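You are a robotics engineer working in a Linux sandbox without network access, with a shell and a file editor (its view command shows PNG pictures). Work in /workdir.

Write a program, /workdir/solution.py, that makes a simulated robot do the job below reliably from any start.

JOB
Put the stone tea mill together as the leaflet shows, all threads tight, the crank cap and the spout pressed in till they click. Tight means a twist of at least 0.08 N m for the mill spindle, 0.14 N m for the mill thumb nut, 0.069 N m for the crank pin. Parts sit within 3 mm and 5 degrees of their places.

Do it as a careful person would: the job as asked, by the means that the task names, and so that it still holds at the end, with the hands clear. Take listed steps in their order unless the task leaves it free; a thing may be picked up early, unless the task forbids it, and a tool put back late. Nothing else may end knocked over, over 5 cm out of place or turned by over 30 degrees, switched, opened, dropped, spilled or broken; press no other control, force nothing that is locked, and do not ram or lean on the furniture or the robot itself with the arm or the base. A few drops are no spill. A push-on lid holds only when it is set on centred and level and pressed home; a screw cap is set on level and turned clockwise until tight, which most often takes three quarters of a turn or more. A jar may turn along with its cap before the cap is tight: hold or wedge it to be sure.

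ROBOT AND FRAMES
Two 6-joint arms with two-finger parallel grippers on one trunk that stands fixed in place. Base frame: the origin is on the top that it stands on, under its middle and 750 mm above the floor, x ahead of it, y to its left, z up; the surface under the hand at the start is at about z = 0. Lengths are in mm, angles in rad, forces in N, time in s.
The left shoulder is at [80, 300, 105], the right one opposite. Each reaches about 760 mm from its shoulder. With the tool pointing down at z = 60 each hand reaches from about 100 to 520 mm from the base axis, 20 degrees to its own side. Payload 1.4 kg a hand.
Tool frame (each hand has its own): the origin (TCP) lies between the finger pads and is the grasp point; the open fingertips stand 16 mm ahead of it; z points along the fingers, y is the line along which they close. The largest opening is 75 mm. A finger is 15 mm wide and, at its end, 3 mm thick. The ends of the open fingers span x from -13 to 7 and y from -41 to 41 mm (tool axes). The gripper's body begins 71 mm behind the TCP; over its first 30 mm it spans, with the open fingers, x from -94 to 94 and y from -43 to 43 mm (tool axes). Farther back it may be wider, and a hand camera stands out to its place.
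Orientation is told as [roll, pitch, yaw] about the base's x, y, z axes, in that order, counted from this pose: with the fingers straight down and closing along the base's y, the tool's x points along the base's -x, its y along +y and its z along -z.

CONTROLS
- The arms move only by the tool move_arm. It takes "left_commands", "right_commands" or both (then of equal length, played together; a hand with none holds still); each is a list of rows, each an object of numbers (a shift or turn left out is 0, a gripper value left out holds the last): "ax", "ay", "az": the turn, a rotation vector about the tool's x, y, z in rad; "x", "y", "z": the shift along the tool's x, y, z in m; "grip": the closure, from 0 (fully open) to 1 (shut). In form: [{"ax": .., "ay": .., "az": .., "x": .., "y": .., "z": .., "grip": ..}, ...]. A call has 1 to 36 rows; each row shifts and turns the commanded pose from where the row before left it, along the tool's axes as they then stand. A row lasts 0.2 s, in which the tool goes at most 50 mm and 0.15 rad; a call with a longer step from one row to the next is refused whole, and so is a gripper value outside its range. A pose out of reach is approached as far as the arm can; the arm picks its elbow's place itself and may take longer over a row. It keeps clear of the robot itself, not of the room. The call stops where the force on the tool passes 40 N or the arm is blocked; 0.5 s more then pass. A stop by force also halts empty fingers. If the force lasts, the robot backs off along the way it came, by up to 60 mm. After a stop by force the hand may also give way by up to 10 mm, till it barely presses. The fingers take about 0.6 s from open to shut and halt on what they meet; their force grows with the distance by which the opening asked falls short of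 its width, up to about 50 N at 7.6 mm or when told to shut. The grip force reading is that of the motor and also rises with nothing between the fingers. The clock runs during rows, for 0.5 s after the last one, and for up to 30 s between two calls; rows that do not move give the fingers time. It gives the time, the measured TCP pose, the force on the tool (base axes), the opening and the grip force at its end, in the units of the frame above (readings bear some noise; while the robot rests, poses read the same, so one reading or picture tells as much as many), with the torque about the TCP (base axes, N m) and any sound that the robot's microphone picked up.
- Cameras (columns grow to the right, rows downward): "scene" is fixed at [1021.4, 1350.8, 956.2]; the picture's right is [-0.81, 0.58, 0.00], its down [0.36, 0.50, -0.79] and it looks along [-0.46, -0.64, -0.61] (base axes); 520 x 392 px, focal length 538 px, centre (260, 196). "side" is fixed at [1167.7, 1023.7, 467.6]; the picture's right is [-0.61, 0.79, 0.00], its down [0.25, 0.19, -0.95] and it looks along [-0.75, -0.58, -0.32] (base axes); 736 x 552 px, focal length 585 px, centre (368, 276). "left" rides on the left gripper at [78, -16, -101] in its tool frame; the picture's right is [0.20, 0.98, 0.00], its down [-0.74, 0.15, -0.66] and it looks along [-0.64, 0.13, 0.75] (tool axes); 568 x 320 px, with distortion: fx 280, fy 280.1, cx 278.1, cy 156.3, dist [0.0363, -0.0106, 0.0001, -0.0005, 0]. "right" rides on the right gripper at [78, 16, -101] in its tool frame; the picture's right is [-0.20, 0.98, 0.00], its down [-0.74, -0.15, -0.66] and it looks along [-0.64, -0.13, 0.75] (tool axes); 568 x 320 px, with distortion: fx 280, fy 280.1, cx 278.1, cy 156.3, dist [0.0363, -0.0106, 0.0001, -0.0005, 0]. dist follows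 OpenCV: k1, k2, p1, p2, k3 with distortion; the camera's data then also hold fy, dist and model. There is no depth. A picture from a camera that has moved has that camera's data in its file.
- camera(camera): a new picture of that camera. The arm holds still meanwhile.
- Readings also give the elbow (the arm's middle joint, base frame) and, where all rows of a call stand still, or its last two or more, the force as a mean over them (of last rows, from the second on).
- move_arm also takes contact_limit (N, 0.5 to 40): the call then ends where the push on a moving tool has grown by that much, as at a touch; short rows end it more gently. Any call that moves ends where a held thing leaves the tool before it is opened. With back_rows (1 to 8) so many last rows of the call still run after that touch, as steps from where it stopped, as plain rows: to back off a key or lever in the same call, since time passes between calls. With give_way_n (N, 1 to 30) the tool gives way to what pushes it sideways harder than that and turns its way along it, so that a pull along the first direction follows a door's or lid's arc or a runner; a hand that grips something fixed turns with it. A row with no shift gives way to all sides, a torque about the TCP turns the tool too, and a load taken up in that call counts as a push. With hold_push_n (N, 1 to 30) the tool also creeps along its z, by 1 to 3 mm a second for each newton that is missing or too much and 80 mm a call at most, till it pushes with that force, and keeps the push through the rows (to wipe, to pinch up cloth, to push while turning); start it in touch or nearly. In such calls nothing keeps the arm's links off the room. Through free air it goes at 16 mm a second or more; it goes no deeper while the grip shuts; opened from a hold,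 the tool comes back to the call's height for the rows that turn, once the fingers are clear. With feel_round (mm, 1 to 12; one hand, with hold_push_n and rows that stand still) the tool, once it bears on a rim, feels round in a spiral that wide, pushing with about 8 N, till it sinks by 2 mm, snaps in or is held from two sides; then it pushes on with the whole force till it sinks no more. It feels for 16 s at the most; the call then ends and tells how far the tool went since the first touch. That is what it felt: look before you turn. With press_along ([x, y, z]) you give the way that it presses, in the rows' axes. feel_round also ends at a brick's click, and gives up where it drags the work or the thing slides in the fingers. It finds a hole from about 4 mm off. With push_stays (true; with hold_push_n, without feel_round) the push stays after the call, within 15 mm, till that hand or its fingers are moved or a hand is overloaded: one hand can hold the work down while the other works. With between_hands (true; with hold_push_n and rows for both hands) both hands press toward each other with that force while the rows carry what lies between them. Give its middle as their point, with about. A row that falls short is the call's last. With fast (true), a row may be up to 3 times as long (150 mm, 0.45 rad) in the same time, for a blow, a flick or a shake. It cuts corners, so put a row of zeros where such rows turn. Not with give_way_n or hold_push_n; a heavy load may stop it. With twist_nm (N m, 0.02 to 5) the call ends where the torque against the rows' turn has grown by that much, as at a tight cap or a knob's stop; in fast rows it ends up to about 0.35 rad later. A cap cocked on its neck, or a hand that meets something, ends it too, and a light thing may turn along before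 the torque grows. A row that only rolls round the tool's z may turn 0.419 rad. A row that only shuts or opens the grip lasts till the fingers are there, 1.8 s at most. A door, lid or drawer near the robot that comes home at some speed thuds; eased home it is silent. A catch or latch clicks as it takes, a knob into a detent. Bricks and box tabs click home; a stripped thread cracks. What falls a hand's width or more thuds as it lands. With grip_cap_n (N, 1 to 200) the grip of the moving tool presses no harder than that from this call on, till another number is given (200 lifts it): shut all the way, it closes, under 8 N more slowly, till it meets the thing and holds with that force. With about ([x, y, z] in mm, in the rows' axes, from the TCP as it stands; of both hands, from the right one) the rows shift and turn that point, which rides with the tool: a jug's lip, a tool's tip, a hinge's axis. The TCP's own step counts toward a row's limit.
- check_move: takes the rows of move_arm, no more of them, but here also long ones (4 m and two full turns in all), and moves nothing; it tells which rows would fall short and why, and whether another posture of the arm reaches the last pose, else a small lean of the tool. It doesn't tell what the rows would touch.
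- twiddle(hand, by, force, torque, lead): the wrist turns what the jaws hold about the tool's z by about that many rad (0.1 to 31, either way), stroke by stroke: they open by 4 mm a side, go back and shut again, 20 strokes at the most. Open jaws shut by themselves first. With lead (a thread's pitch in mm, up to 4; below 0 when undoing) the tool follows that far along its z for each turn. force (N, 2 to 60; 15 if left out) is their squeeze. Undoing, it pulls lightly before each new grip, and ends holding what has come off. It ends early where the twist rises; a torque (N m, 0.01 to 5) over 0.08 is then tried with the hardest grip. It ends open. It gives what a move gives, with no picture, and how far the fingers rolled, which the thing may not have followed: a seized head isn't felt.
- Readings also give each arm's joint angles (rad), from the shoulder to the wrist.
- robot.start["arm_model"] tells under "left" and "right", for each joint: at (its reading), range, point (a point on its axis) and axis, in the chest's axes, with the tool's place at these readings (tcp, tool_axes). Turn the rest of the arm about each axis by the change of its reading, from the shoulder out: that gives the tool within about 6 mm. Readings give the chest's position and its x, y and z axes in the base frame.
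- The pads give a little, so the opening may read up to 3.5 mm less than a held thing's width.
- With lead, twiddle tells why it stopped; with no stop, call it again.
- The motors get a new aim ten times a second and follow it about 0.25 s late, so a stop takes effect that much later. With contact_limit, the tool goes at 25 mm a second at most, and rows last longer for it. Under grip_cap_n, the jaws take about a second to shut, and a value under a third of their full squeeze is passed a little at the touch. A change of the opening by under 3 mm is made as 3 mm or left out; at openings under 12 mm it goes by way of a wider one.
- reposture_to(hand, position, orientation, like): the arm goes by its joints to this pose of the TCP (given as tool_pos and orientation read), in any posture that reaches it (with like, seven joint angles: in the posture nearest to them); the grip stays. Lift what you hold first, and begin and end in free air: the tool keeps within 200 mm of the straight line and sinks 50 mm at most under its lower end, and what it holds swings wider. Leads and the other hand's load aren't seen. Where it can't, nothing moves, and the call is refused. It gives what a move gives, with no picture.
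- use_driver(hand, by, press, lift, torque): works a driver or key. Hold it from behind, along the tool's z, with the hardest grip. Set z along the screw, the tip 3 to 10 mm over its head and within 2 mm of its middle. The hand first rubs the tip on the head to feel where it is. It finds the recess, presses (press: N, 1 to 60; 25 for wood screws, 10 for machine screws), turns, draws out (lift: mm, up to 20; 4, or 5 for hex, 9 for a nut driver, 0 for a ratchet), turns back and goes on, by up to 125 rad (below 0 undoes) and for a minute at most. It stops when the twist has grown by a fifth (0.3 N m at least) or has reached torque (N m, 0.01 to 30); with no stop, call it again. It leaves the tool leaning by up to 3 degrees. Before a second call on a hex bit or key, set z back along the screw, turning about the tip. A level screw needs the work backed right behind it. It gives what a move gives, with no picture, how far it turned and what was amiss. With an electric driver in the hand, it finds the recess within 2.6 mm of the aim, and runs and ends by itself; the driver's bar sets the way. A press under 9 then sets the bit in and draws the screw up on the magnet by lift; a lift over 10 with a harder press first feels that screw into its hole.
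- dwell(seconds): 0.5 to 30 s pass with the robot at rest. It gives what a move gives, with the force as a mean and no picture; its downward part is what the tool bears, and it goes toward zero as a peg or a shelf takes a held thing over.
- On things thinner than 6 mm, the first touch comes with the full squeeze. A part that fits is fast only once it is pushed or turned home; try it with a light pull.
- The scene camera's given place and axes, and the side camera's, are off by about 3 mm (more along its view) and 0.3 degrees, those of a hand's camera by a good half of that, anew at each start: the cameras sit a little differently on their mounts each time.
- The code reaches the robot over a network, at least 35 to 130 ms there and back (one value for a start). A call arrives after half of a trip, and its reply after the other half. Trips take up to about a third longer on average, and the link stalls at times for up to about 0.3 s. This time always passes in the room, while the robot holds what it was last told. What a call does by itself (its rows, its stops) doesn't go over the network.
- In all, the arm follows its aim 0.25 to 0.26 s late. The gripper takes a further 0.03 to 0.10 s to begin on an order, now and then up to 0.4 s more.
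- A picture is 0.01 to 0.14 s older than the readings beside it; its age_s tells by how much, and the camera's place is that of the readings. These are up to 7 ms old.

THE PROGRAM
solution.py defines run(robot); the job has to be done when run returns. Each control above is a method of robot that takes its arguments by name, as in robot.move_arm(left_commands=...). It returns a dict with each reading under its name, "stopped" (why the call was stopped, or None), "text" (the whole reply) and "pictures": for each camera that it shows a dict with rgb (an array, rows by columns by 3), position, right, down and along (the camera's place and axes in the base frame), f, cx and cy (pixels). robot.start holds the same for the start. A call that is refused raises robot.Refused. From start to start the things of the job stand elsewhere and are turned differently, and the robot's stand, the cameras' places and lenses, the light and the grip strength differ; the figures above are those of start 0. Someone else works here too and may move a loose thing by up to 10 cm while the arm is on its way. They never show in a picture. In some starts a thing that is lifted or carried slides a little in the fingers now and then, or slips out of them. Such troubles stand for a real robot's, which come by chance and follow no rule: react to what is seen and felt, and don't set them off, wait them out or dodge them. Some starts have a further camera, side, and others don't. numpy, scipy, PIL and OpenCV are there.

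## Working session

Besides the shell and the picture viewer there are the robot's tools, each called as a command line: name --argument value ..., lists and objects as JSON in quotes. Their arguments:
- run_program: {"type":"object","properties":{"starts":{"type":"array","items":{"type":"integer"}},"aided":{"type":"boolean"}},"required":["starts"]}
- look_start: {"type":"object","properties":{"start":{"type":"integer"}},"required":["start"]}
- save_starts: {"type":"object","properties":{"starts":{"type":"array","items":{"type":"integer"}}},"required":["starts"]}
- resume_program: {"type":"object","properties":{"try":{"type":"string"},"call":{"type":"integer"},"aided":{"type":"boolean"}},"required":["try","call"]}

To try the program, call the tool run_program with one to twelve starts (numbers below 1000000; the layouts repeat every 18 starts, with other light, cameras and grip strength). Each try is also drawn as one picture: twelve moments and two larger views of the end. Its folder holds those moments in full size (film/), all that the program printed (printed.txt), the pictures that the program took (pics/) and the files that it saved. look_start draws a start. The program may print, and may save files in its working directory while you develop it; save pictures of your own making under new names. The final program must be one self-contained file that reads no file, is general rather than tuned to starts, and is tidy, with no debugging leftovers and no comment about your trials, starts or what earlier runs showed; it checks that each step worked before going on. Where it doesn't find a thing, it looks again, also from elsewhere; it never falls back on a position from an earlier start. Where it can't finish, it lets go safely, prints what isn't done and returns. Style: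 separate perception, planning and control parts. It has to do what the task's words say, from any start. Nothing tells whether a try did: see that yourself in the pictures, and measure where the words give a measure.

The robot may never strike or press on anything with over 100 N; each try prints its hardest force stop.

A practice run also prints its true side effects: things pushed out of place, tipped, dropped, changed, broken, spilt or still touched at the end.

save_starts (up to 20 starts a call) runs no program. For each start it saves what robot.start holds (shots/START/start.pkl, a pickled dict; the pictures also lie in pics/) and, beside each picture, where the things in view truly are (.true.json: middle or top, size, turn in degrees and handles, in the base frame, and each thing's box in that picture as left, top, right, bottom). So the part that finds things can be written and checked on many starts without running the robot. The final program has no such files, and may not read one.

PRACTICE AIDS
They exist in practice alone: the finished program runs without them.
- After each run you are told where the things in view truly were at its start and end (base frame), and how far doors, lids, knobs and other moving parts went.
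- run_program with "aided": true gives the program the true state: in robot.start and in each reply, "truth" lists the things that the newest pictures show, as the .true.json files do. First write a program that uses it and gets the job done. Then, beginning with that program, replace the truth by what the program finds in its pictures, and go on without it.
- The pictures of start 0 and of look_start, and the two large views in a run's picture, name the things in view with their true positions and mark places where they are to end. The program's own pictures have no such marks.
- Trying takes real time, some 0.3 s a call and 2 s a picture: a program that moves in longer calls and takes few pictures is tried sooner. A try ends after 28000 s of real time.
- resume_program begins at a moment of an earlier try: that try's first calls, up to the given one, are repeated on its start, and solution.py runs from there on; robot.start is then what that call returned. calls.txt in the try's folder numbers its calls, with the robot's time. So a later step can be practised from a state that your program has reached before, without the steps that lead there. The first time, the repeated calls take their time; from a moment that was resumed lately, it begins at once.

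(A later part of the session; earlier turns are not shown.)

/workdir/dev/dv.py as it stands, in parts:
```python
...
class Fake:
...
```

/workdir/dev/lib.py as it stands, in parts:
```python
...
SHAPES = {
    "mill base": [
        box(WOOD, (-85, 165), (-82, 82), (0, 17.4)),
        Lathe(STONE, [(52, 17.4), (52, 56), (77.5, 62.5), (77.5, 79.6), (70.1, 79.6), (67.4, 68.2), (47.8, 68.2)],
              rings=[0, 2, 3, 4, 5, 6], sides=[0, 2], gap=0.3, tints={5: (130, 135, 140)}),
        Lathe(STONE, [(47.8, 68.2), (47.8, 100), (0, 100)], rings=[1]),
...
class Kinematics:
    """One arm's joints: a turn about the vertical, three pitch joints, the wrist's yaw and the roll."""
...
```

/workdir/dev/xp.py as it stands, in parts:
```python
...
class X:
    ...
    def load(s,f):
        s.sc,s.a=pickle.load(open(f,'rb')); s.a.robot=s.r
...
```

```bash
cd /workdir && cat src/30_perception.py src/50_control.py
```

```text
# ======================================================================================================
# Perception
# ======================================================================================================

class Filter:
    """One Gaussian over all that is uncertain: the arms' errors, the cameras' mounts, the things' poses."""

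    def __init__(self):
        self.mean, self.cov = np.zeros(0), np.zeros((0, 0))

    def add(self, sigmas):
        block = slice(len(self.mean), len(self.mean) + len(sigmas))
        self.mean, self.cov = np.pad(self.mean, (0, len(sigmas))), np.pad(self.cov, (0, len(sigmas)))
        self.renew(block, sigmas)
        return block

    def renew(self, block, sigmas, rows=None):
        """Start a block anew, as the given combination of the present errors plus noise."""
        rows = np.zeros((len(sigmas), len(self.mean))) if rows is None else rows
        shared = rows @ self.cov
        self.mean[block] = 0
        self.cov[block, :], self.cov[:, block] = shared, shared.T
        self.cov[block, block] = shared @ rows.T + np.diag(np.square(sigmas))

    def loosen(self, block, sigmas, keep=1.0):
        """Let a block fade by the factor keep and take on noise."""
        keep = np.broadcast_to(keep, len(sigmas))
        self.mean[block] *= keep
        self.cov[block, :] *= keep[:, None]
        self.cov[:, block] *= keep
        self.cov[block, block] += np.diag(np.square(sigmas))


def spread(across, along, tilt, yaw):
    """The sigmas of a pose's six errors."""
    return np.array([across, across, along, tilt, tilt, yaw], float)


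class Frame:
    """Something with an uncertain pose, which rides on its parent (None: the table)."""

    def __init__(self, estimate):
        self.estimate, self.block = estimate, estimate.add(np.zeros(6))
        self.parent, self.nominal = None, None

    @property
    def local(self):
        return self.nominal @ nudge(self.estimate.mean[self.block])

    @property
    def pose(self):
        return self.local if self.parent is None else self.parent.pose @ self.local

    def slopes(self):
        """How the pose moves with each entry of the filter, as twists about the base's origin."""
        rows = np.zeros((6, len(self.estimate.mean))) if self.parent is None else self.parent.slopes()
        rows[:, self.block] += adjoint(self.pose)
        return rows

    def put(self, parent, local, sigmas):
        self.parent, self.nominal = parent, local
        self.estimate.renew(self.block, sigmas)

    def hand_to(self, parent, sigmas):
        """Ride on another parent from now on, keeping what is known."""
        here, rows = self.pose, self.slopes() - (0 if parent is None else parent.slopes())
        self.parent, self.nominal = parent, here if parent is None else inverse(parent.pose) @ here
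        self.estimate.renew(self.block, sigmas, adjoint(inverse(here)) @ rows)

    def loosen(self, sigmas):
        self.estimate.loosen(self.block, sigmas)


class Thing(Frame):
    def __init__(self, estimate, name):
        super().__init__(estimate)
        self.name, self.shape = name, SHAPES[name]

    @property
    def known(self):
        return self.nominal is not None


class Tool:
    """Where a hand truly is: its reading, put right by the joints' offsets, sag and play, and the stand."""

    PLAY = np.array([0.002, 0.0015, 0.0015, 0.0015, 0.002, 0.003])
    parent = None

    def __init__(self, estimate, kinematics, reading):
        self.estimate, self.kinematics = estimate, kinematics
        self.stand = estimate.add(spread(5, 5, 0.008, 0.008))
        self.joints = estimate.add([0.03] * 6 + [0.02] * 3 + [0.006] * 3)
        self.play = estimate.add(self.PLAY)
        self.reading, self.angles = reading, kinematics.solve(reading)[0]
        self.load = 0.0

    def read(self, reading):
        angles = self.kinematics.solve(reading)[0]
        keep = 0.95 * np.exp(-np.abs(angles - self.angles) / 0.04)
        self.estimate.loosen(self.play, self.PLAY * np.sqrt(1 - keep ** 2), keep)
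        self.reading, self.angles = reading, angles

    def _layout(self, angles):
        """The joints' twists, and how each joint's error follows from the filter's entries."""
        tool, points, axes = self.kinematics.forward(angles)
        levers = np.cross(tool[:3, 3] - points, -UP)
        sag = np.diag((levers * axes).sum(1) / 400)[:, 1:4]
        return tool, np.c_[np.cross(points, axes), axes].T, np.c_[np.eye(6), sag, sag * self.load]

    def _error(self, angles):
        tool, _, mix = self._layout(angles)
        mean = self.estimate.mean
        bent = self.kinematics.forward(angles + mix @ mean[self.joints] + mean[self.play])[0]
        base = shift(*self.kinematics.base)
        return base @ nudge(mean[self.stand]) @ inverse(base) @ bent @ inverse(tool)

    @property
    def pose(self):
        return self._error(self.angles) @ self.reading

    def slopes(self):
        _, twists, mix = self._layout(self.angles)
        rows = np.zeros((6, len(self.estimate.mean)))
        rows[:, self.stand] = adjoint(shift(*self.kinematics.base))
        rows[:, self.joints], rows[:, self.play] = twists @ mix, twists
        return rows

    def reading_for(self, true_pose, rounds=3):
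        """What the readings will be when the hand is truly at this pose."""
        reading = true_pose
        for _ in range(rounds):
            reading = inverse(self._error(self.kinematics.solve(reading)[0])) @ true_pose
        return reading


def picture_pose(picture):
    axes = np.array([picture["right"], picture["down"], picture["along"]], float).T
    return pose(Rotation.from_matrix(axes).as_matrix(), picture["position"])


class View:
    """A picture with its lens, the camera's frame and the hand in front of it, if any."""

    def __init__(self, picture, camera, gap=None):
        self.rgb = picture["rgb"]
        self.image = cv2.GaussianBlur(self.rgb.astype(np.float32), (0, 0), 0.7)
        self.size = np.array(self.rgb.shape[1::-1])
        self.focal = np.array([picture["f"], picture.get("fy", picture["f"])], float)
        self.centre = np.array([picture["cx"], picture["cy"]]) - 0.5
        self.lens = np.array(picture.get("dist", np.zeros(5)), float)
        self.camera = camera
        self.hand = None if gap is None else hand_shape(gap)

    def project(self, points):
        """The pixels of points given in the camera's frame."""
        x, y = np.moveaxis(points[..., :2] / np.maximum(points[..., 2:], 1.0), -1, 0)
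        k1, k2, p1, p2, k3 = self.lens
        r2 = np.minimum(x * x + y * y, 2.5)
        gain = 1 + r2 * (k1 + r2 * (k2 + r2 * k3))
        bent = x * gain + 2 * p1 * x * y + p2 * (r2 + 2 * x * x), y * gain + p1 * (r2 + 2 * y * y) + 2 * p2 * x * y
        return np.stack(bent, -1) * self.focal + self.centre

    def rays(self, pixels):
        """The directions of pixels in the camera's frame."""
        matrix = np.array([[self.focal[0], 0, self.centre[0]], [0, self.focal[1], self.centre[1]], [0, 0, 1]])
        flat = cv2.undistortPoints(np.array(pixels, float).reshape(-1, 1, 2), matrix, self.lens)[:, 0]
        return np.c_[flat, np.ones(len(flat))]

    def inside(self, pixels, margin=3):
        return ((pixels > margin) & (pixels < self.size - 1 - margin)).all(-1)

    def read(self, pixels):
        """The colours at a 2-D array of pixels."""
        pixels = pixels.astype(np.float32)
        return cv2.remap(self.image, pixels[..., 0], pixels[..., 1], cv2.INTER_LINEAR,
                         borderMode=cv2.BORDER_REPLICATE)


def cast(bodies, eye, rays):
    """For each ray: how far it gets among the (shape, pose) bodies, the colour it meets and the body's number."""
    reach, owner = np.full(len(rays), np.inf), np.full(len(rays), -1)
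    colour = np.tile(np.array(TABLE, float), (len(rays), 1))
    for number, (shape, frame) in enumerate(bodies):
        local_eye, local_rays = carry(inverse(frame), eye), rays @ frame[:3, :3]
        for solid in shape:
            t, met = solid.hit(local_eye, local_rays)
            nearer = t < reach
            reach[nearer], colour[nearer], owner[nearer] = t[nearer], met[nearer], number
    return reach, colour, owner


class Edges:
    """The points at which a shape should show edges in a view, and the step in colour expected at each."""

    def __init__(self, view, camera, shape, frame, bodies, mask=None, spacing=5.0):
        """bodies holds all that stands in the view, the shape too; mask is a body that only hides."""
        eye, to_camera = camera[:3, 3], inverse(camera)
        step = spacing * max(np.linalg.norm(frame[:3, 3] - eye), 100) / view.focal[0]
        local_eye = carry(inverse(frame), eye)
        curves = [(*curve, solid.shiny) for solid in shape for curve in solid.curves(local_eye, step)]
        counts = [len(curve[0]) for curve in curves]
        points = carry(frame, np.vstack([curve[0] for curve in curves]))
        seen = carry(to_camera, points)
        pixels = view.project(seen)
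        index = np.flatnonzero((seen[:, 2] > 20) & view.inside(pixels))
        points, pixels = points[index], pixels[index]
        tangents = np.vstack([curve[1] for curve in curves])[index] @ frame[:3, :3].T

        rays = points - eye
        length = np.linalg.norm(rays, axis=1, keepdims=True)
        across = unit(np.cross(rays, tangents))
        aside = across * 1.2 * length / view.focal[0]
        bodies = bodies + ([mask] if mask else [])
        reach, colour, owner = cast(bodies, eye, np.vstack([rays, rays + aside, rays - aside]))
        reach, colour, owner = reach.reshape(3, -1), np.sqrt(colour).reshape(3, -1, 3), owner.reshape(3, -1)
        change = colour[1] - colour[2]
        good = (reach[0] > 1 - 2 / length[:, 0]) & (np.linalg.norm(change, axis=1) > 1)
        if mask:
            good &= (owner != len(bodies) - 1).all(0)

        normals = unit(view.project(carry(to_camera, points + 0.5 * tangents)) - pixels) @ [[0, 1], [-1, 0]]
        scale = ((view.project(carry(to_camera, points + 0.1 * across)) - pixels) * normals).sum(1)[:, None] / 0.1
        pull = across * np.abs(scale)
        self.pixels, self.normals = pixels[good], (normals * np.sign(scale))[good]
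        self.slopes = np.c_[pull, np.cross(points, pull)][good]
        self.change = unit(change)[good]
        self.curve = np.repeat(np.arange(len(curves)), counts)[index][good]
        shiny = np.repeat([curve[2] for curve in curves], counts)[index]
        self.doubt = np.maximum(0.5 * shiny, 0.25 * (owner[1:] < 0).any(0))[good]

    def __len__(self):
        return len(self.pixels)

    def measure(self, view, sigma, offset=(0, 0)):
        """How far along its normal each edge truly lies, and how clearly it shows (0 to 1)."""
        half = np.ceil(min(2.5 * sigma + 1, 10))
        steps = np.arange(-half - 1, half + 1.01, 0.5)
        line = (self.pixels + offset)[:, None] + steps[:, None] * self.normals[:, None]
        along = (self.normals @ [[0, 1], [-1, 0]])[:, None]
        colours = sum(view.read(line + a * along) for a in (-1.2, 0, 1.2)) / 3
        change = colours[:, 2:] - colours[:, :-2]
        agreed, size = np.einsum("nmc,nc->nm", change, self.change), np.linalg.norm(change, axis=2)
        strength = np.maximum(np.where(agreed > 0, (agreed + size) / 2, 0), size * self.doubt[:, None])
        before, middle, after = strength[:, :-2], strength[:, 1:-1], strength[:, 2:]
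        peaks = np.where((middle > before) & (middle >= after) & (middle > 3), middle, 0)
        places = steps[2:-2] + 0.25 * (before - after) / np.minimum(before - 2 * middle + after, -1e-6) * (peaks > 0)
        best = np.arange(len(self)), (np.tanh(peaks / 25) / (1 + (places / (2 * sigma)) ** 2)).argmax(1)
        return places[best], np.tanh(peaks[best] / 15)

    def information(self, misses, weights):
        """The normal equations for the shape's twist; each curve may lie a little off as a whole."""
        weighted = self.slopes * weights[:, None]
        matrix, vector = weighted.T @ self.slopes, weighted.T @ misses
        for curve in np.unique(self.curve):
            own = self.curve == curve
            total, slope = weights[own].sum() + 1 / 0.25 ** 2, weighted[own].sum(0)
            matrix -= np.outer(slope, slope) / total
            vector -= slope * (weights[own] @ misses[own]) / total
        return matrix, vector

    def scores(self, view, radius, most=120):
        """How well the edges match the picture at each shift of up to radius pixels."""
        if not hasattr(view, "gradients"):
            view.gradients = [cv2.Sobel(view.image, cv2.CV_32F, *order, scale=1 / 8) for order in ((1, 0), (0, 1))]
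        total = np.zeros((2 * radius + 1, 2 * radius + 1), np.float32)
        chosen = np.linspace(0, len(self) - 1, min(most, len(self))).astype(int)
        for i in chosen:
            low = np.round(self.pixels[i]).astype(int) - radius
            (x0, y0), (x1, y1) = np.maximum(low, 0), np.minimum(low + 2 * radius + 1, view.size)
            gx, gy = (g[y0:y1, x0:x1] @ self.change[i].astype(np.float32) for g in view.gradients)
            nx, ny = self.normals[i].tolist()
            across = nx * gx + ny * gy
            strength = np.maximum(across, -self.doubt[i] * across) - np.abs(ny * gx - nx * gy)
            total[y0 - low[1]:y1 - low[1], x0 - low[0]:x1 - low[0]] += np.tanh(np.maximum(strength, 0) / 8)
        return total / len(chosen)


class Scene:
    """The things on the table, and their fitting to pictures."""

    FLOOR = spread(0.1, 0.1, 0.002, 0.002)

    def __init__(self):
        self.estimate = Filter()
        self.things = {name: Thing(self.estimate, name) for name in SHAPES}

    def __getitem__(self, name):
        return self.things[name]

    def edges(self, view, things, spacing=5.0):
        camera = view.camera.pose
        frames = {thing: thing.pose for thing in self.things.values() if thing.known}
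        bodies = {thing: (thing.shape, frame) for thing, frame in frames.items()
                  if thing in things or self._in_view(view, camera, frame)}
        mask = view.hand and (view.hand, view.camera.parent.pose)
        return {thing: Edges(view, camera, *bodies[thing], list(bodies.values()), mask, spacing) for thing in things}

    @staticmethod
    def _in_view(view, camera, frame):
        seen = carry(inverse(camera), frame[:3, 3])
        return np.linalg.norm(seen) < 200 or (seen[2] > 0 and view.inside(view.project(seen), -100))

    def observe(self, view, things, least=0.4):
        """Fit things to a picture. Return the share of matched edges of those that showed enough of them;
        the estimate takes in only the things whose share is at least as asked."""
        estimate, shares = self.estimate, {}
        prior = estimate.mean.copy()
        edges = {thing: e for thing, e in self.edges(view, things).items() if len(e) >= 12}
        starts = {thing: self._first_guess(view, thing, e) for thing, e in edges.items()}
        while edges:
            cov, found = self._fit(view, edges, starts, prior)
            shares.update(found)
            worst = min(found, key=found.get)
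            if found[worst] >= least:
                estimate.cov = cov
                break
            estimate.mean = prior.copy()
            del edges[worst]
        return shares

    def _first_guess(self, view, thing, edges):
        """A thing's likely shift in the picture, and how many pixels its edges may be off from there."""
        slopes = edges.slopes @ (thing.slopes() - view.camera.slopes())
        sigma = np.sqrt(np.percentile(((slopes @ self.estimate.cov) * slopes).sum(1), 85))
        if sigma < 2:
            return np.zeros(2), max(sigma, 0.8)
        radius = int(min(3 * sigma, 70))
        scores = cv2.GaussianBlur(edges.scores(view, radius), (0, 0), 1.0 if sigma < 8 else 1.5)
        grid = np.mgrid[-radius:radius + 1, -radius:radius + 1]
        scores *= 1 - 0.02 * (grid ** 2).sum(0) / sigma ** 2
        best = np.unravel_index(scores.argmax(), scores.shape)
        return np.array(best[::-1], float) - radius, min(1 + sigma / 5, 3.0)

    def _fit(self, view, edges, starts, prior):
        """An iterated Kalman update. It moves the mean and returns the new covariance and the shares."""
        estimate, things = self.estimate, list(edges)
        rounds = 6 if max(sigma for _, sigma in starts.values()) > 1.5 else 4
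        for step in range(rounds):
            edges = self.edges(view, things) if step else edges
            size, shares = 6 * len(things), {}
            matrix, floor, vector = np.zeros((size, size)), np.zeros((size, size)), np.zeros(size)
            for number, thing in enumerate(things):
                offset, sigma = starts[thing]
                offset, sigma = offset * (step == 0), sigma * (0.45 / sigma) ** (step / (rounds - 1))
                if len(edges[thing]) < 6:
                    shares[thing] = 0.0
                    continue
                misses, clarity = edges[thing].measure(view, sigma, offset)
                weights = clarity / (sigma ** 2 + misses ** 2)
                own = slice(6 * number, 6 * number + 6)
                matrix[own, own], vector[own] = edges[thing].information(misses + edges[thing].normals @ offset,
                                                                         weights)
                root = adjoint(thing.pose) * self.FLOOR
                floor[own, own] = root @ root.T
                shares[thing] = float(np.mean((clarity > 0) & (np.abs(misses) < 0.9)))
            camera = view.camera.slopes()
            rows = np.vstack([thing.slopes() - camera for thing in things])
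            shared = estimate.cov @ rows.T
            gain = shared @ np.linalg.inv(np.eye(size) + matrix @ (rows @ shared + floor))
            estimate.mean = prior + gain @ (vector + matrix @ rows @ (estimate.mean - prior))
        cov = estimate.cov - gain @ matrix @ shared.T
        return (cov + cov.T) / 2, shares
# ======================================================================================================
# Control
# ======================================================================================================

class Arm:
    """One arm. Goals are true poses; the commands and readings behind them stay in here."""

    def __init__(self, robot, side, scene):
        self.robot, self.side, self.scene = robot, side, scene
        self.reply = robot.start
        self.kinematics = Kinematics(robot.start, side)
        self.command = self._reading()
        self.tool = Tool(scene.estimate, self.kinematics, self.command)
        self.mount, self.pictures = inverse(self.command) @ picture_pose(robot.start["pictures"][side]), 1
        self.camera = Frame(scene.estimate)
        self.camera.put(self.tool, self.mount, spread(1.8, 2.5, 0.004, 0.004))

    def sense(self, name):
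        return np.array(self.reply[f"{self.side}_{name}"], float)

    def _reading(self):
        return pose(Rotation.from_euler("xyz", self.sense("orientation")).as_matrix() @ DOWN, self.sense("tool_pos"))

    @property
    def pose(self):
        return self.tool.pose

    @property
    def gap(self):
        return float(self.sense("finger_gap"))

    def _take(self, reply):
        self.reply = reply
        self.tool.read(self._reading())

    def rows(self, commands, start=None):
        rows = []
        for before, after in zip([self.command if start is None else start] + commands, commands):
            step = inverse(before) @ after
            values = np.r_[step[:3, 3] / 1000, turn_vector(step[:3, :3])]
            rows.append(dict(zip(("x", "y", "z", "ax", "ay", "az"), values.tolist())))
        return rows

    def play(self, commands, gaps=None, **options):
        """Send commanded poses, with finger openings by row number. Return why it stopped early, or None."""
        for first in range(0, len(commands), 36):
            batch = commands[first:first + 36]
            rows = self.rows(batch)
            for number, gap in (gaps or {}).items():
                if first <= number < first + 36:
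                    rows[number - first]["grip"] = float(np.clip(1 - gap / FULL_GAP, 0, 1))
            self._take(self.robot.move_arm(**{f"{self.side}_commands": rows}, **options))
            self.command = batch[-1]
            if self.reply["stopped"] or "out of reach" in self.reply["text"]:
                self.command = self.tool.reading
                return self.reply["stopped"] or "out of reach"
        return None

    def grip(self, gap, **options):
        self.play([self.command], {0: gap}, **options)

    def go(self, goal, step=30.0, **options):
        """Move straight to a pose."""
        return self.play(straight(self.command, self.tool.reading_for(goal), step), **options)

    def trim(self, goal, step=30.0, **options):
        """Move straight to a pose, allowing for the present lag of the arm behind its command."""
        reading, wanted = self.tool.reading, self.tool.reading_for(goal)
        command = pose(wanted[:3, :3] @ reading[:3, :3].T @ self.command[:3, :3],
                       self.command[:3, 3] + wanted[:3, 3] - reading[:3, 3])
        return self.play(straight(self.command, command, step), **options)

    def view(self):
        picture = self.robot.camera(camera=self.side)["pictures"][self.side]
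        self.pictures += 1
        self.mount = blend(self.mount, inverse(self._reading()) @ picture_pose(picture), 1 / self.pictures)
        self.tool.read(picture_pose(picture) @ inverse(self.mount))
        return View(picture, self.camera, self.gap)
```

```bash
cd /workdir && cat dev/dv.py dev/xp.py dev/sheet.py; cat solution.py
```

```text
"""dev helpers around lib"""
import sys,pickle,glob,json,time,re,os
from lib import *
np.set_printoptions(precision=2,suppress=True,linewidth=170)
def nat(s): return [int(t) if t.isdigit() else t for t in re.split(r'(\d+)',s)]
HEIGHT={'mill base':110,'peg board':20,'mill spindle':59.3,'brass sleeve':40,'runner stone':46,'mill thumb nut':17,'crank pin':65,'crank grip':44,'crank cap':16,'copper hopper':50,'hopper lid':33,'powder bowl':34,'powder sieve':18,'bamboo spout':18,'paper cup':146}
def true_pose(t):
    T=upright(*t['centre'],np.radians(t['yaw']))@shift(z=-HEIGHT[t['name']]/2)
    return T@shift({'mill base':-40,'runner stone':22.5}.get(t['name'],0))
def shot_truth(k):
    T={}
    for f in glob.glob(f'/workdir/shots/{k}/pics/*.true.json'):
        for t in json.load(open(f))['things']: T[t['name']]=t
    return T
def seed(scene,truth,sig=1.0,noise=0,rng=None):
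    for n,t in truth.items():
        if n in SHAPES and n not in PEGS:
            T=true_pose(t); T[2,3]=0
            if noise: T[:2,3]+=rng.normal(0,noise,2)
            scene[n].put(None,T,spread(max(sig,noise),.3,.002,.015 if n in('mill base','peg board','runner stone','bamboo spout') else 0))
    for n,p in PEGS.items(): scene[n].put(scene['peg board'],shift(*p),spread(.4,.1,.005,0))
def overlay(scene,view,things=None,scale=2,label='',gamma=.8,crop=None):
    things=things or [t for t in scene.things.values() if t.known]
    im=cv2.resize((255*(view.rgb[:,:,::-1]/255.)**gamma).astype(np.uint8),None,fx=scale,fy=scale,interpolation=cv2.INTER_CUBIC)
    for t,e in scene.edges(view,things).items():
        if len(e)==0: continue
        m,c=e.measure(view,.45)
        for u,ok in zip(e.pixels,(c>0)&(np.abs(m)<.9)):
            cv2.circle(im,tuple(np.round(((u+.5)*scale-.5)*16).astype(int).tolist()),13,(0,255,0) if ok else (0,0,255),-1,cv2.LINE_AA,4)
    if crop: im=im[int(crop[1]*scale):int(crop[3]*scale),int(crop[0]*scale):int(crop[2]*scale)].copy()
    cv2.putText(im,label,(4,16),0,.5,(0,255,255),1); return im
def tile(ims,cols):
    h=max(i.shape[0] for i in ims);w=max(i.shape[1] for i in ims)
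    ims=[cv2.copyMakeBorder(i,0,h-i.shape[0],0,w-i.shape[1],0) for i in ims]
    while len(ims)%cols: ims.append(np.zeros_like(ims[0]))
    return np.vstack([np.hstack(ims[i:i+cols]) for i in range(0,len(ims),cols)])
class Fake:
    def __init__(s,k): s.start=pickle.load(open(f'/workdir/shots/{k}/start.pkl','rb'))
    def camera(s,camera): return {'pictures':{camera:s.pic}}
def short(sh): return ' '.join('%s=%.2f'%(t.name.split()[-1],v) for t,v in sh.items())
def dpose(A,B):
    D=inverse(A)@B; return np.r_[D[:3,3],turn_vector(D[:3,:3])/DEG]
"""helpers for mechanical experiments (aided)"""
from dv import *
class Spy:
    """robot wrapper that remembers the truth"""
    def __init__(s,r): s.r=r; s.start=r.start; s.Refused=r.Refused; s.truth={}; s.note(r.start)
    def note(s,rep):
        for t in rep.get('truth') or []: s.truth[t['name']]=t
    def __getattr__(s,n):
        f=getattr(s.r,n)
        def call(**kw):
            rep=f(**kw); s.note(rep); return rep
        return call
class X:
    def __init__(s,robot,side,k):
        s.r=Spy(robot); s.n=0
        if 'arm_model' in robot.start and robot.start['t']==0:
            s.sc=Scene(); s.a=Arm(s.r,side,s.sc); seed(s.sc,shot_truth(k))
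    def save(s,name):
        r=s.a.robot; s.a.robot=None; rep=s.a.reply; s.a.reply={k:v for k,v in rep.items() if k!='pictures'}
        pickle.dump((s.sc,s.a),open(name+'.state','wb')); s.a.robot=r; print('SAVED',name,'t',rep['t'])
    def load(s,f):
        s.sc,s.a=pickle.load(open(f,'rb')); s.a.robot=s.r
    def hand(s,p,lean=0,roll=0):
        d=np.array(p[:2])-s.a.kinematics.base
        return pose(turn(UP*(np.arctan2(d[1],d[0])+roll*DEG))@turn([0,-lean*DEG,0])@DOWN,p)@shift(2.5,0,-6)
    def joint(s,T,gap=None):
        K=s.a.kinematics; q0=K.solve(s.a.command)[0]; q1,m=K.solve(s.a.tool.reading_for(T))
        assert m>0,('unreachable',q1,m)
        n=2
        while True:
            P=[K.forward(q0+(q1-q0)*k/n)[0] for k in range(n+1)]
            if all(d<35 and a<.12 for d,a in map(separation,P,P[1:])): break
            n+=1
        why=s.a.play(P[1:],{0:gap} if gap else None); assert not why,why
    def look(s,tag,things=None,least=.4,quiet=False):
        v=s.a.view(); T0=s.a.pose; s.view=v
        things=[s.sc[n] for n in things] if things else [t for t in s.sc.things.values() if t.known]
        sh=s.sc.observe(v,things,least); s.n+=1
        cv2.imwrite(f'v{s.n:03d}_{tag}.jpg',overlay(s.sc,v,things,label=tag))
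        pickle.dump(dict(view=v,scene=s.sc),open(f'v{s.n:03d}_{tag}.pkl','wb'))
        if not quiet: print(' look',tag,dpose(T0,s.a.pose),short(sh))
        return sh
    def show(s,tag='',goal=None):
        a=s.a; lag=a.tool.reading[:3,3]-a.command[:3,3]
        print(tag,'t',a.reply['t'],'z %.1f'%a.pose[2,3],'lag',lag,'F',a.sense('ft_force'),'T',a.sense('ft_torque'),'gap',a.gap,a.sense('gripper_force'),a.reply['stopped'] or '',
              '' if goal is None else 'err %s %s'%((a.pose-goal)[:3,3],turn_vector(a.pose[:3,:3]@goal[:3,:3].T)/DEG),s.sound())
    def sound(s):
        return [l for l in s.a.reply['text'].split('\n') if re.search('sound|heard|click|thud|crack|microphone',l)] or ''
    def rel(s,name,to='mill base'):
        t=s.r.truth.get(name); T=inverse(s.sc[to].pose)@s.sc[name].pose
        print('   ',name,'in',to,T[:3,3],'axis',T[:2,2]/DEG,'| truth',t and (t['centre'],t['tilt'],t['yaw']))
    def pick(s,name,z,lean,roll=0,gap=45,force=30,lift=30,others=None):
        th=s.sc[name]; a=s.a
        G=lambda:s.hand(th.pose[:3,3]+z*UP,lean,roll)
        s.joint(G()@shift(z=-90),gap); s.look('hover',others)
        a.go(G()@shift(z=-45)); s.look('near',others)
        a.trim(G()@shift(z=-10)); a.trim(G()); s.show('at',G()); s.look('at',others); a.trim(G()); s.show('at',G())
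        a.grip(0,grip_cap_n=force); s.show('closed',G()); s.look('closed',others)
        th.hand_to(a.tool,spread(.3,.3,.01,0)); print('   local',dpose(inverse(G())@th.pose,th.local))
        a.trim(shift(z=lift)@a.pose,step=5); s.show('lifted'); th.loosen(spread(.3,.3,.01,0)); L=th.local; s.look('lifted',others); print('   slid',dpose(L,th.local))
    def goal(s,name,target):
        """hand pose that brings the held part to target (keeping its present yaw)"""
        th=s.sc[name]; now=th.pose; ax=np.cross(now[:3,2],target[:3,2])
        R=turn(ax)@now[:3,:3]
        return pose(R,target[:3,3])@inverse(th.local)
def arc(x,centre,z,lean,a0,a1,dz=0,step=.12):
    n=int(np.ceil(abs(a1-a0)*DEG/step))
    return [x.a.tool.reading_for(x.hand(np.r_[centre[:2],z+dz*k/n],lean,a0+(a1-a0)*k/n)) for k in range(1,n+1)]
def stroke(x,name,z,lean,span,width,force,dz=-.3,look=True,**kw):
    a=x.a; c=x.sc[name].pose[:3,3]
    a.grip(width+12)
    why=a.go(x.hand(np.r_[c[:2],z],lean,span)); assert not why,why
    a.grip(0,grip_cap_n=force); T0=a.sense('ft_torque'); g=a.gap; f=a.sense('gripper_force')
    y0=x.r.truth[name]['yaw']; r0=yaw_of(a.tool.reading@DOWN4)
    a.play(arc(x,c,z,lean,span,-span,dz),**kw)
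    turned=wrap(r0-yaw_of(a.tool.reading@DOWN4))/DEG
    x.r.camera(camera=a.side) if look else None
    t=x.r.truth[name]
    print('F%d(%.0f) gap %.1f hand %.0f part %.0f z %.0f tilt %d Tz %.2f->%.2f lagrot %.2f F'%(force,f,g,turned,(y0-t['yaw']+90)%360-90,t['centre'][2],t['tilt'],T0[2],a.sense('ft_torque')[2],turn_vector(a.tool.reading[:3,:3]@a.command[:3,:3].T)[2]/DEG),a.sense('ft_force'),a.reply['stopped'] or '',x.sound())
    return (y0-t['yaw']+90)%360-90
DOWN4=pose(DOWN)
import sys,pickle,cv2,numpy as np,glob,os,re
def nat(s): return [int(t) if t.isdigit() else t for t in re.split(r'(\d+)',s)]
def sheet(files,out,cols=3,scale=1.0):
    ims=[]
    for f in files:
        if f.endswith('.pkl'): im=np.ascontiguousarray(pickle.load(open(f,'rb'))['pic']['rgb'][:,:,::-1])
        else: im=cv2.imread(f)
        im=cv2.resize(im,None,fx=scale,fy=scale,interpolation=cv2.INTER_CUBIC if scale>=1 else cv2.INTER_AREA)
        cv2.putText(im,os.path.basename(f)[:-4],(4,16),0,.5,(0,255,255),1)
        ims.append(im)
    h=max(i.shape[0] for i in ims);w=max(i.shape[1] for i in ims)
    ims=[cv2.copyMakeBorder(i,0,h-i.shape[0],0,w-i.shape[1],0) for i in ims]
    while len(ims)%cols: ims.append(np.zeros_like(ims[0]))
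    cv2.imwrite(out,np.vstack([np.hstack(ims[i:i+cols]) for i in range(0,len(ims),cols)]))
if __name__=='__main__':
    sheet(sorted(sys.argv[4:],key=nat),sys.argv[1],int(sys.argv[2]),float(sys.argv[3]))
import sys; sys.path.insert(0,'/workdir/dev')
from xp import *
def run(robot):
    x=X(robot,'left',0); x.load('/workdir/runs/009_start0/stuck.state'); a=x.a; sc=x.sc; N='mill spindle'
    a.grip(30); sc[N].put(sc['mill base'],shift(z=100),spread(.2,.5,.005,0))
    a.go(x.hand(sc[N].pose[:3,3]+30*UP,20,0)); x.look('lean'); x.rel(N)
    for force in (10,14,18,24,30,40,50,200,200):
        stroke(x,N,130,20,12,14,force,dz=0)
    print(a.reply['text'][:900])
```

View /workdir/start0/pics/000_side.png

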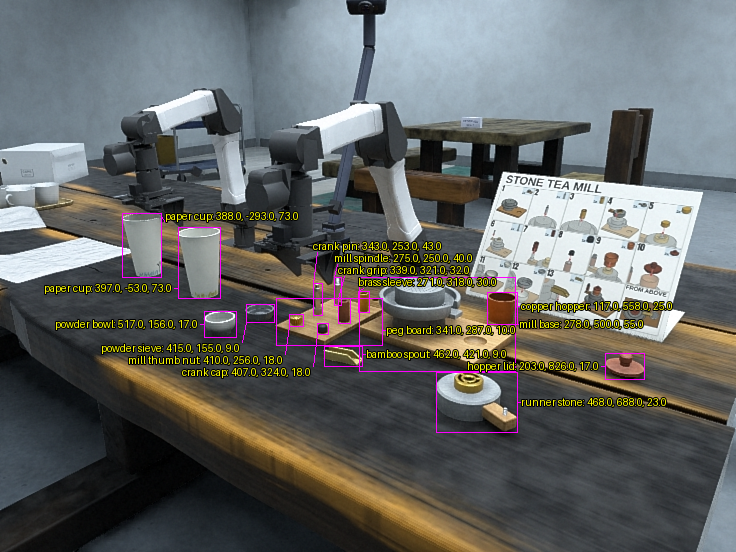

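```bash
cd /workdir && ls shots/0 shots/0/pics shots/1/pics && python3 - <<'P'
import glob,os
print([k for k in range(18) if os.path.exists(f'shots/{k}/pics/000_side.png')])
P
python3 dev/sheet.py tmp/a.png 3 1.0 shots/{0,1,2,4,7,8,9,11,12}/pics/000_scene.png; ls runs
```

```text
shots/0:
pics
start.pkl

shots/0/pics:
000_left.json
000_left.png
000_left.true.json
000_right.json
000_right.png
000_right.true.json
000_scene.json
000_scene.png
000_scene.true.json
000_side.json
000_side.png
000_side.true.json

shots/1/pics:
000_left.json
000_left.png
000_left.true.json
000_right.json
000_right.png
000_right.true.json
000_scene.json
000_scene.png
000_scene.true.json
000_side.json
000_side.png
000_side.true.json
[0, 1, 2, 3, 4, 5, 6, 7, 8, 9, 10, 11, 12, 13, 14, 15, 16, 17]
002_start1
003_start1
004_start1
005_start1
005_start5
006_start1
007_start0
008_start0
009_start0
010_start0
```

View /workdir/tmp/a.png

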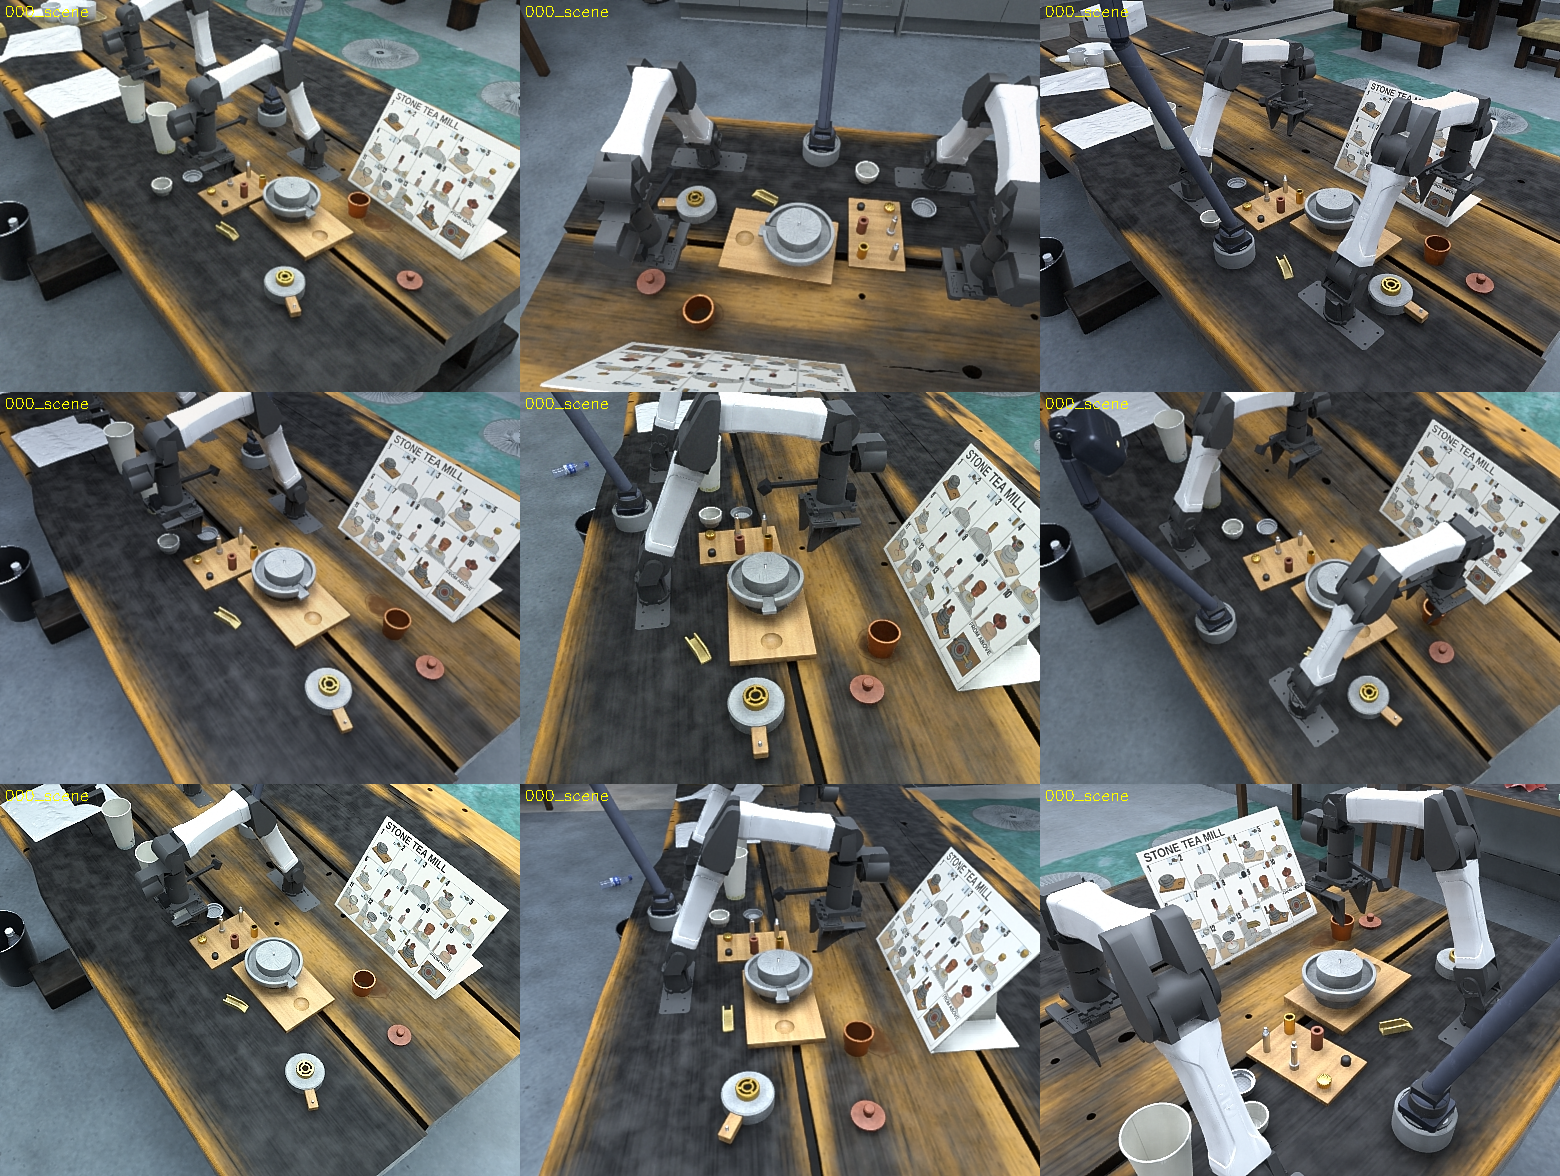

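```bash
cd /workdir && cat tmp/f1.py | head -40; python3 - <<'P'
import sys; sys.path.insert(0,'dev')
from dv import *
s=Fake(0).start
print([k for k in s])
print(s['text'][:300])
K=Kinematics(s,'left'); print(K.base,K.shoulder,K.links,K.low,K.high,K.level,K.signs,K.wrist)
for k in (0,1,2,7,8,12):
    T={}
    for f in glob.glob(f'/workdir/shots/{k}/pics/*.true.json'):
        for t in json.load(open(f))['things']: T[(t['name'],tuple(t['centre']))]=t
    for (n,c),t in T.items():
        if n not in SHAPES or n=='paper cup': print(k,{a:b for a,b in t.items() if a!='box'})
for k in range(18):
    s=Fake(k).start; print(k,s['chest position'],Kinematics(s,'left').base,Kinematics(s,'right').base,s['left_tool_pos'],s['right_tool_pos'])
P
```

```text
import sys; sys.path.insert(0,'dev')
from geo2 import *
import geo2
V=[]
for k in range(18):
    s=pickle.load(open(f'shots/{k}/start.pkl','rb'))
    for h in('left','right'):
        v=View(s['pictures'][h]); v.gap=s[h+'_finger_gap']; v.T0=mount(h); v.Tc=v.T0.copy(); v.name=f'{k}{h}'; V.append(v)
for f in __import__('glob').glob('runs/005*/fing*.pkl'):
    v=load(f); del v.fing
    if v.gap<20: continue
    v.T0=mount(v.hand); v.Tc=v.T0.copy(); V.append(v)
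Z=[16,12,-2,-12,-30,-52]
P=dict(z0=16)
for i,(a,b,t) in enumerate([(-5,6,2.5),(-9,6.5,3.5),(-20,7,6),(-29,7.5,8),(-47,8.5,15),(-88,10,26)]): P.update({f'a{i}':a,f'b{i}':b,f't{i}':t})
def make(p,v):
    z=[p['z0']]+Z[1:]; out=[]
    for s in(1,-1):
        sec=lambda i:[(p[f'a{i}'],s*v.gap/2,z[i]),(p[f'b{i}'],s*v.gap/2,z[i]),(p[f'b{i}'],s*(v.gap/2+p[f't{i}']),z[i]),(p[f'a{i}'],s*(v.gap/2+1),z[i])]
        for i in range(5): out.append(Hull(BLACK,sec(i)+sec(i+1),[(0,4),(2,6)]*(i<4)+[(2,6)]*(i==4)+[(1,2),(0,1)]*(i==0)))
    return [(out,np.eye(4))]
geo2.TABLE=(120,110,100)
free=['t0','t1','t2','t3','t4','t5','a0','a1','a2','a3','a4','z0','b0','b1','b2','b3','b4','b5']
bundle(V,make,P,[],[(10,4),(8,3)],step=2,camsig=(1.5,.003))
bundle(V,make,P,free,[(8,3),(6,2),(5,1.5),(4,1),(3,.7),(2,.5),(2,.5)],step=2,camsig=(1.8,.003),damp=5)
D=np.array([np.r_[(v.Tc-v.T0)[:3,3],v.fit[1]] for v in V[:36]]); print(D.mean(0),D.std(0))
cv2.imwrite('tmp/a.png',tile([show(v,make(P,v),2,2)[150:] for v in (V[0],V[3],V[10],V[-1])],1)[:,:1136])
['stopped', 'text', 't', 'left_tool_pos', 'left_orientation', 'left_ft_force', 'left_ft_torque', 'left_finger_gap', 'left_gripper_force', 'left_joint angles', 'left_elbow', 'right_tool_pos', 'right_orientation', 'right_ft_force', 'right_ft_torque', 'right_finger_gap', 'right_gripper_force', 'right_joint angles', 'right_elbow', 'chest position', 'chest axes', 'pictures', 'arm_model']
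t: 0.0
left_tool_pos: [396.0, 296.4, 121.5]
left_orientation: [-0.005, 0.016, 0.0]
left_ft_force: [-0.3, -0.1, 0.6]
left_ft_torque: [0.0, 0.0, 0.0]
left_finger_gap: 75.1
left_gripper_force: 0.1
left_joint angles: [0.007, 0.44, 0.0, 1.302, 1.415, 1.566, 0.007]
left_elbow: [191.9, 298.9, 343.9]
right_
[ 60.1 299.8] (20.00089823026493+105.00000000000001j) [112.5 +238.9j  251.61 +17.2j    0.06 -73.98j] [-2.58 -1.54  0.03 -1.54  0.03 -2.06] [3.02 2.06 3.05 1.54 3.11 2.06] [0.   0.44 1.3  1.4  1.57 0.  ] [-1.  1.  1.  1.  1.  1.] [ -44.1    -0.04 -166.37]
0 {'name': 'paper cup', 'centre': [388.0, -293.0, 73.0], 'size': [89.0, 87.0, 146.0], 'yaw': 101.0, 'tilt': 0, 'foot_top_z': [0.0, 146.0]}
0 {'name': 'paper cup', 'centre': [397.0, -53.0, 73.0], 'size': [89.0, 87.0, 146.0], 'yaw': 102.0, 'tilt': 0, 'foot_top_z': [0.0, 146.0]}
1 {'name': 'paper cup', 'centre': [203.0, 453.0, 73.0], 'size': [89.0, 87.0, 146.0], 'yaw': -78.0, 'tilt': 0, 'foot_top_z': [0.0, 146.0]}
1 {'name': 'leaflet', 'centre': [665.0, -126.0, 133.0], 'size': [420.0, 193.0, 265.0], 'yaw': -89.0, 'tilt': 0, 'foot_top_z': [0.0, 265.0]}
2 {'name': 'paper cup', 'centre': [153.0, 403.0, 73.0], 'size': [89.0, 87.0, 146.0], 'yaw': -78.0, 'tilt': 0, 'foot_top_z': [0.0, 146.0]}
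2 {'name': 'leaflet', 'centre': [578.0, -85.0, 133.0], 'size': [420.0, 193.0, 265.0], 'yaw': -90.0, 'tilt': 0, 'foot_top_z': [0.0, 265.0]}
7 {'name': 'paper cup', 'centre': [212.0, 392.0, 73.0], 'size': [89.0, 87.0, 146.0], 'yaw': -80.0, 'tilt': 0, 'foot_top_z': [0.0, 146.0]}
7 {'name': 'paper cup', 'centre': [203.0, 153.0, 73.0], 'size': [89.0, 87.0, 146.0], 'yaw': -78.0, 'tilt': 0, 'foot_top_z': [0.0, 146.0]}
8 {'name': 'paper cup', 'centre': [203.0, 403.0, 73.0], 'size': [89.0, 87.0, 146.0], 'yaw': -78.0, 'tilt': 0, 'foot_top_z': [0.0, 146.0]}
8 {'name': 'leaflet', 'centre': [703.0, -127.0, 133.0], 'size': [420.0, 193.0, 265.0], 'yaw': -88.0, 'tilt': 0, 'foot_top_z': [0.0, 265.0]}
12 {'name': 'paper cup', 'centre': [203.0, 353.0, 73.0], 'size': [89.0, 87.0, 146.0], 'yaw': -78.0, 'tilt': 0, 'foot_top_z': [0.0, 146.0]}
12 {'name': 'leaflet', 'centre': [693.0, -190.0, 133.0], 'size': [420.0, 193.0, 265.0], 'yaw': -90.0, 'tilt': 0, 'foot_top_z': [0.0, 265.0]}
0 [0.1, -0.2, 105.0] [ 60.1 299.8] [  60.1 -300.2] [396.0, 296.4, 121.5] [304.1, -296.2, 127.2]
1 [0.1, 0.2, 105.0] [ 60.1 300.2] [  60.1 -299.8] [396.0, 296.8, 117.0] [397.8, -296.3, 121.9]
2 [-0.0, 0.0, 104.8] [ 60. 300.] [  60. -300.] [398.6, 296.4, 115.9] [397.5, -296.9, 121.7]
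3 [0.1, -0.1, 105.0] [ 60.1 299.9] [  60.1 -300.1] [397.8, 296.3, 117.7] [304.0, -295.8, 126.4]
4 [-0.1, 0.1, 105.2] [ 59.9 300.1] [  59.9 -299.9] [396.6, 296.5, 118.3] [396.0, -296.8, 123.6]
5 [0.0, 0.1, 104.9] [ 60.  300.1] [  60.  -299.9] [397.3, 296.5, 113.6] [398.3, -296.7, 122.5]
6 [-0.1, 0.0, 104.9] [ 59.9 300. ] [  59.9 -300. ] [396.9, 297.1, 118.9] [396.6, -296.8, 123.7]
7 [-0.0, -0.0, 104.9] [ 60. 300.] [  60. -300.] [395.6, 297.0, 121.2] [397.2, -296.8, 122.3]
8 [-0.1, 0.2, 105.1] [ 59.9 300.2] [  59.9 -299.8] [398.2, 296.3, 117.7] [396.5, -297.1, 121.7]
9 [0.1, -0.0, 105.0] [ 60.1 300. ] [  60.1 -300. ] [396.2, 296.4, 118.1] [397.6, -296.4, 123.3]
10 [0.2, 0.1, 105.0] [ 60.2 300.1] [  60.2 -299.9] [396.7, 296.6, 116.8] [397.6, -296.8, 121.4]
11 [0.0, 0.1, 104.9] [ 60.  300.1] [  60.  -299.9] [398.5, 296.5, 113.9] [396.1, -296.6, 122.1]
12 [-0.0, -0.1, 104.9] [ 60.  299.9] [  60.  -300.1] [396.8, 297.0, 128.7] [396.2, -296.9, 124.0]
13 [-0.1, -0.1, 105.0] [ 59.9 299.9] [  59.9 -300.1] [395.9, 296.8, 116.9] [398.3, -296.5, 121.5]
14 [-0.0, -0.0, 105.2] [ 60. 300.] [  60. -300.] [398.6, 296.6, 128.9] [302.7, -297.3, 127.7]
15 [-0.1, -0.2, 104.9] [ 59.9 299.8] [  59.9 -300.2] [396.4, 296.6, 110.6] [398.7, -296.6, 125.5]
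16 [-0.0, 0.1, 105.1] [ 60.  300.1] [  60.  -299.9] [397.4, 296.3, 117.3] [397.7, -296.5, 122.1]
17 [-0.1, -0.1, 105.0] [ 59.9 299.9] [  59.9 -300.1] [397.3, 296.5, 118.1] [396.9, -296.6, 121.9]
```

```bash
cd /workdir && tail -20 runs/010_start0/printed.txt | cut -c1-260; tail -5 runs/010_start0/calls.txt | cut -c1-200; ls runs/002_start1 runs/003_start1 | head -40; ls tmp | head -80
```

```text
t: 307.0
left_tool_pos: [281.2, 462.7, 136.5]
left_orientation: [0.018, -0.352, 0.417]
left_ft_force: [2.0, -1.4, 1.1]
left_ft_torque: [0.08, 0.03, 0.24]
left_finger_gap: 12.7
left_gripper_force: 50.1
left_joint angles: [-0.637, -0.148, 0.0, 1.916, 1.026, 1.513, -0.206]
left_elbow: [45.0, 289.1, 365.9]
right_tool_pos: [304.1, -296.1, 127.3]
right_orientation: [0.008, 0.017, -0.002]
right_ft_force: [-0.1, 0.0, -0.5]
right_ft_torque: [0.02, -0.01, -0.03]
right_finger_gap: 75.1
right_gripper_force: 0.0
right_joint angles: [0.007, 0.075, 0.0, 1.742, 1.342, 1.562, 0.009]
right_elbow: [100.0, -300.0, 368.1]
left joints allow a turn about the tool's z of: [1.92, -2.443]
chest position: [0.1, -0.2, 105.0]
chest axes: [[1.0, 0.0, 0.0], [0.0, 1.0, 0.0], [0.0, 0.0, 1.0]]
202 303.3 s move_arm
203 304.7 s move_arm
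204 305.6 s move_arm
205 307.0 s move_arm
206 307.1 s camera
runs/002_start1:
pics

runs/003_start1:
calls.txt
film
film.png
pics
printed.txt
solution.py
004_start1.png
005_start1.png
005_start5.png
a.png
b.png
f1.py
leaf.png
m1.py
m2.py
mill1.pkl
mill2.pkl
oth1.pkl
peg1.pkl
scenes0.png
scenes1.png
t1.py
t2.py
t3.py
```

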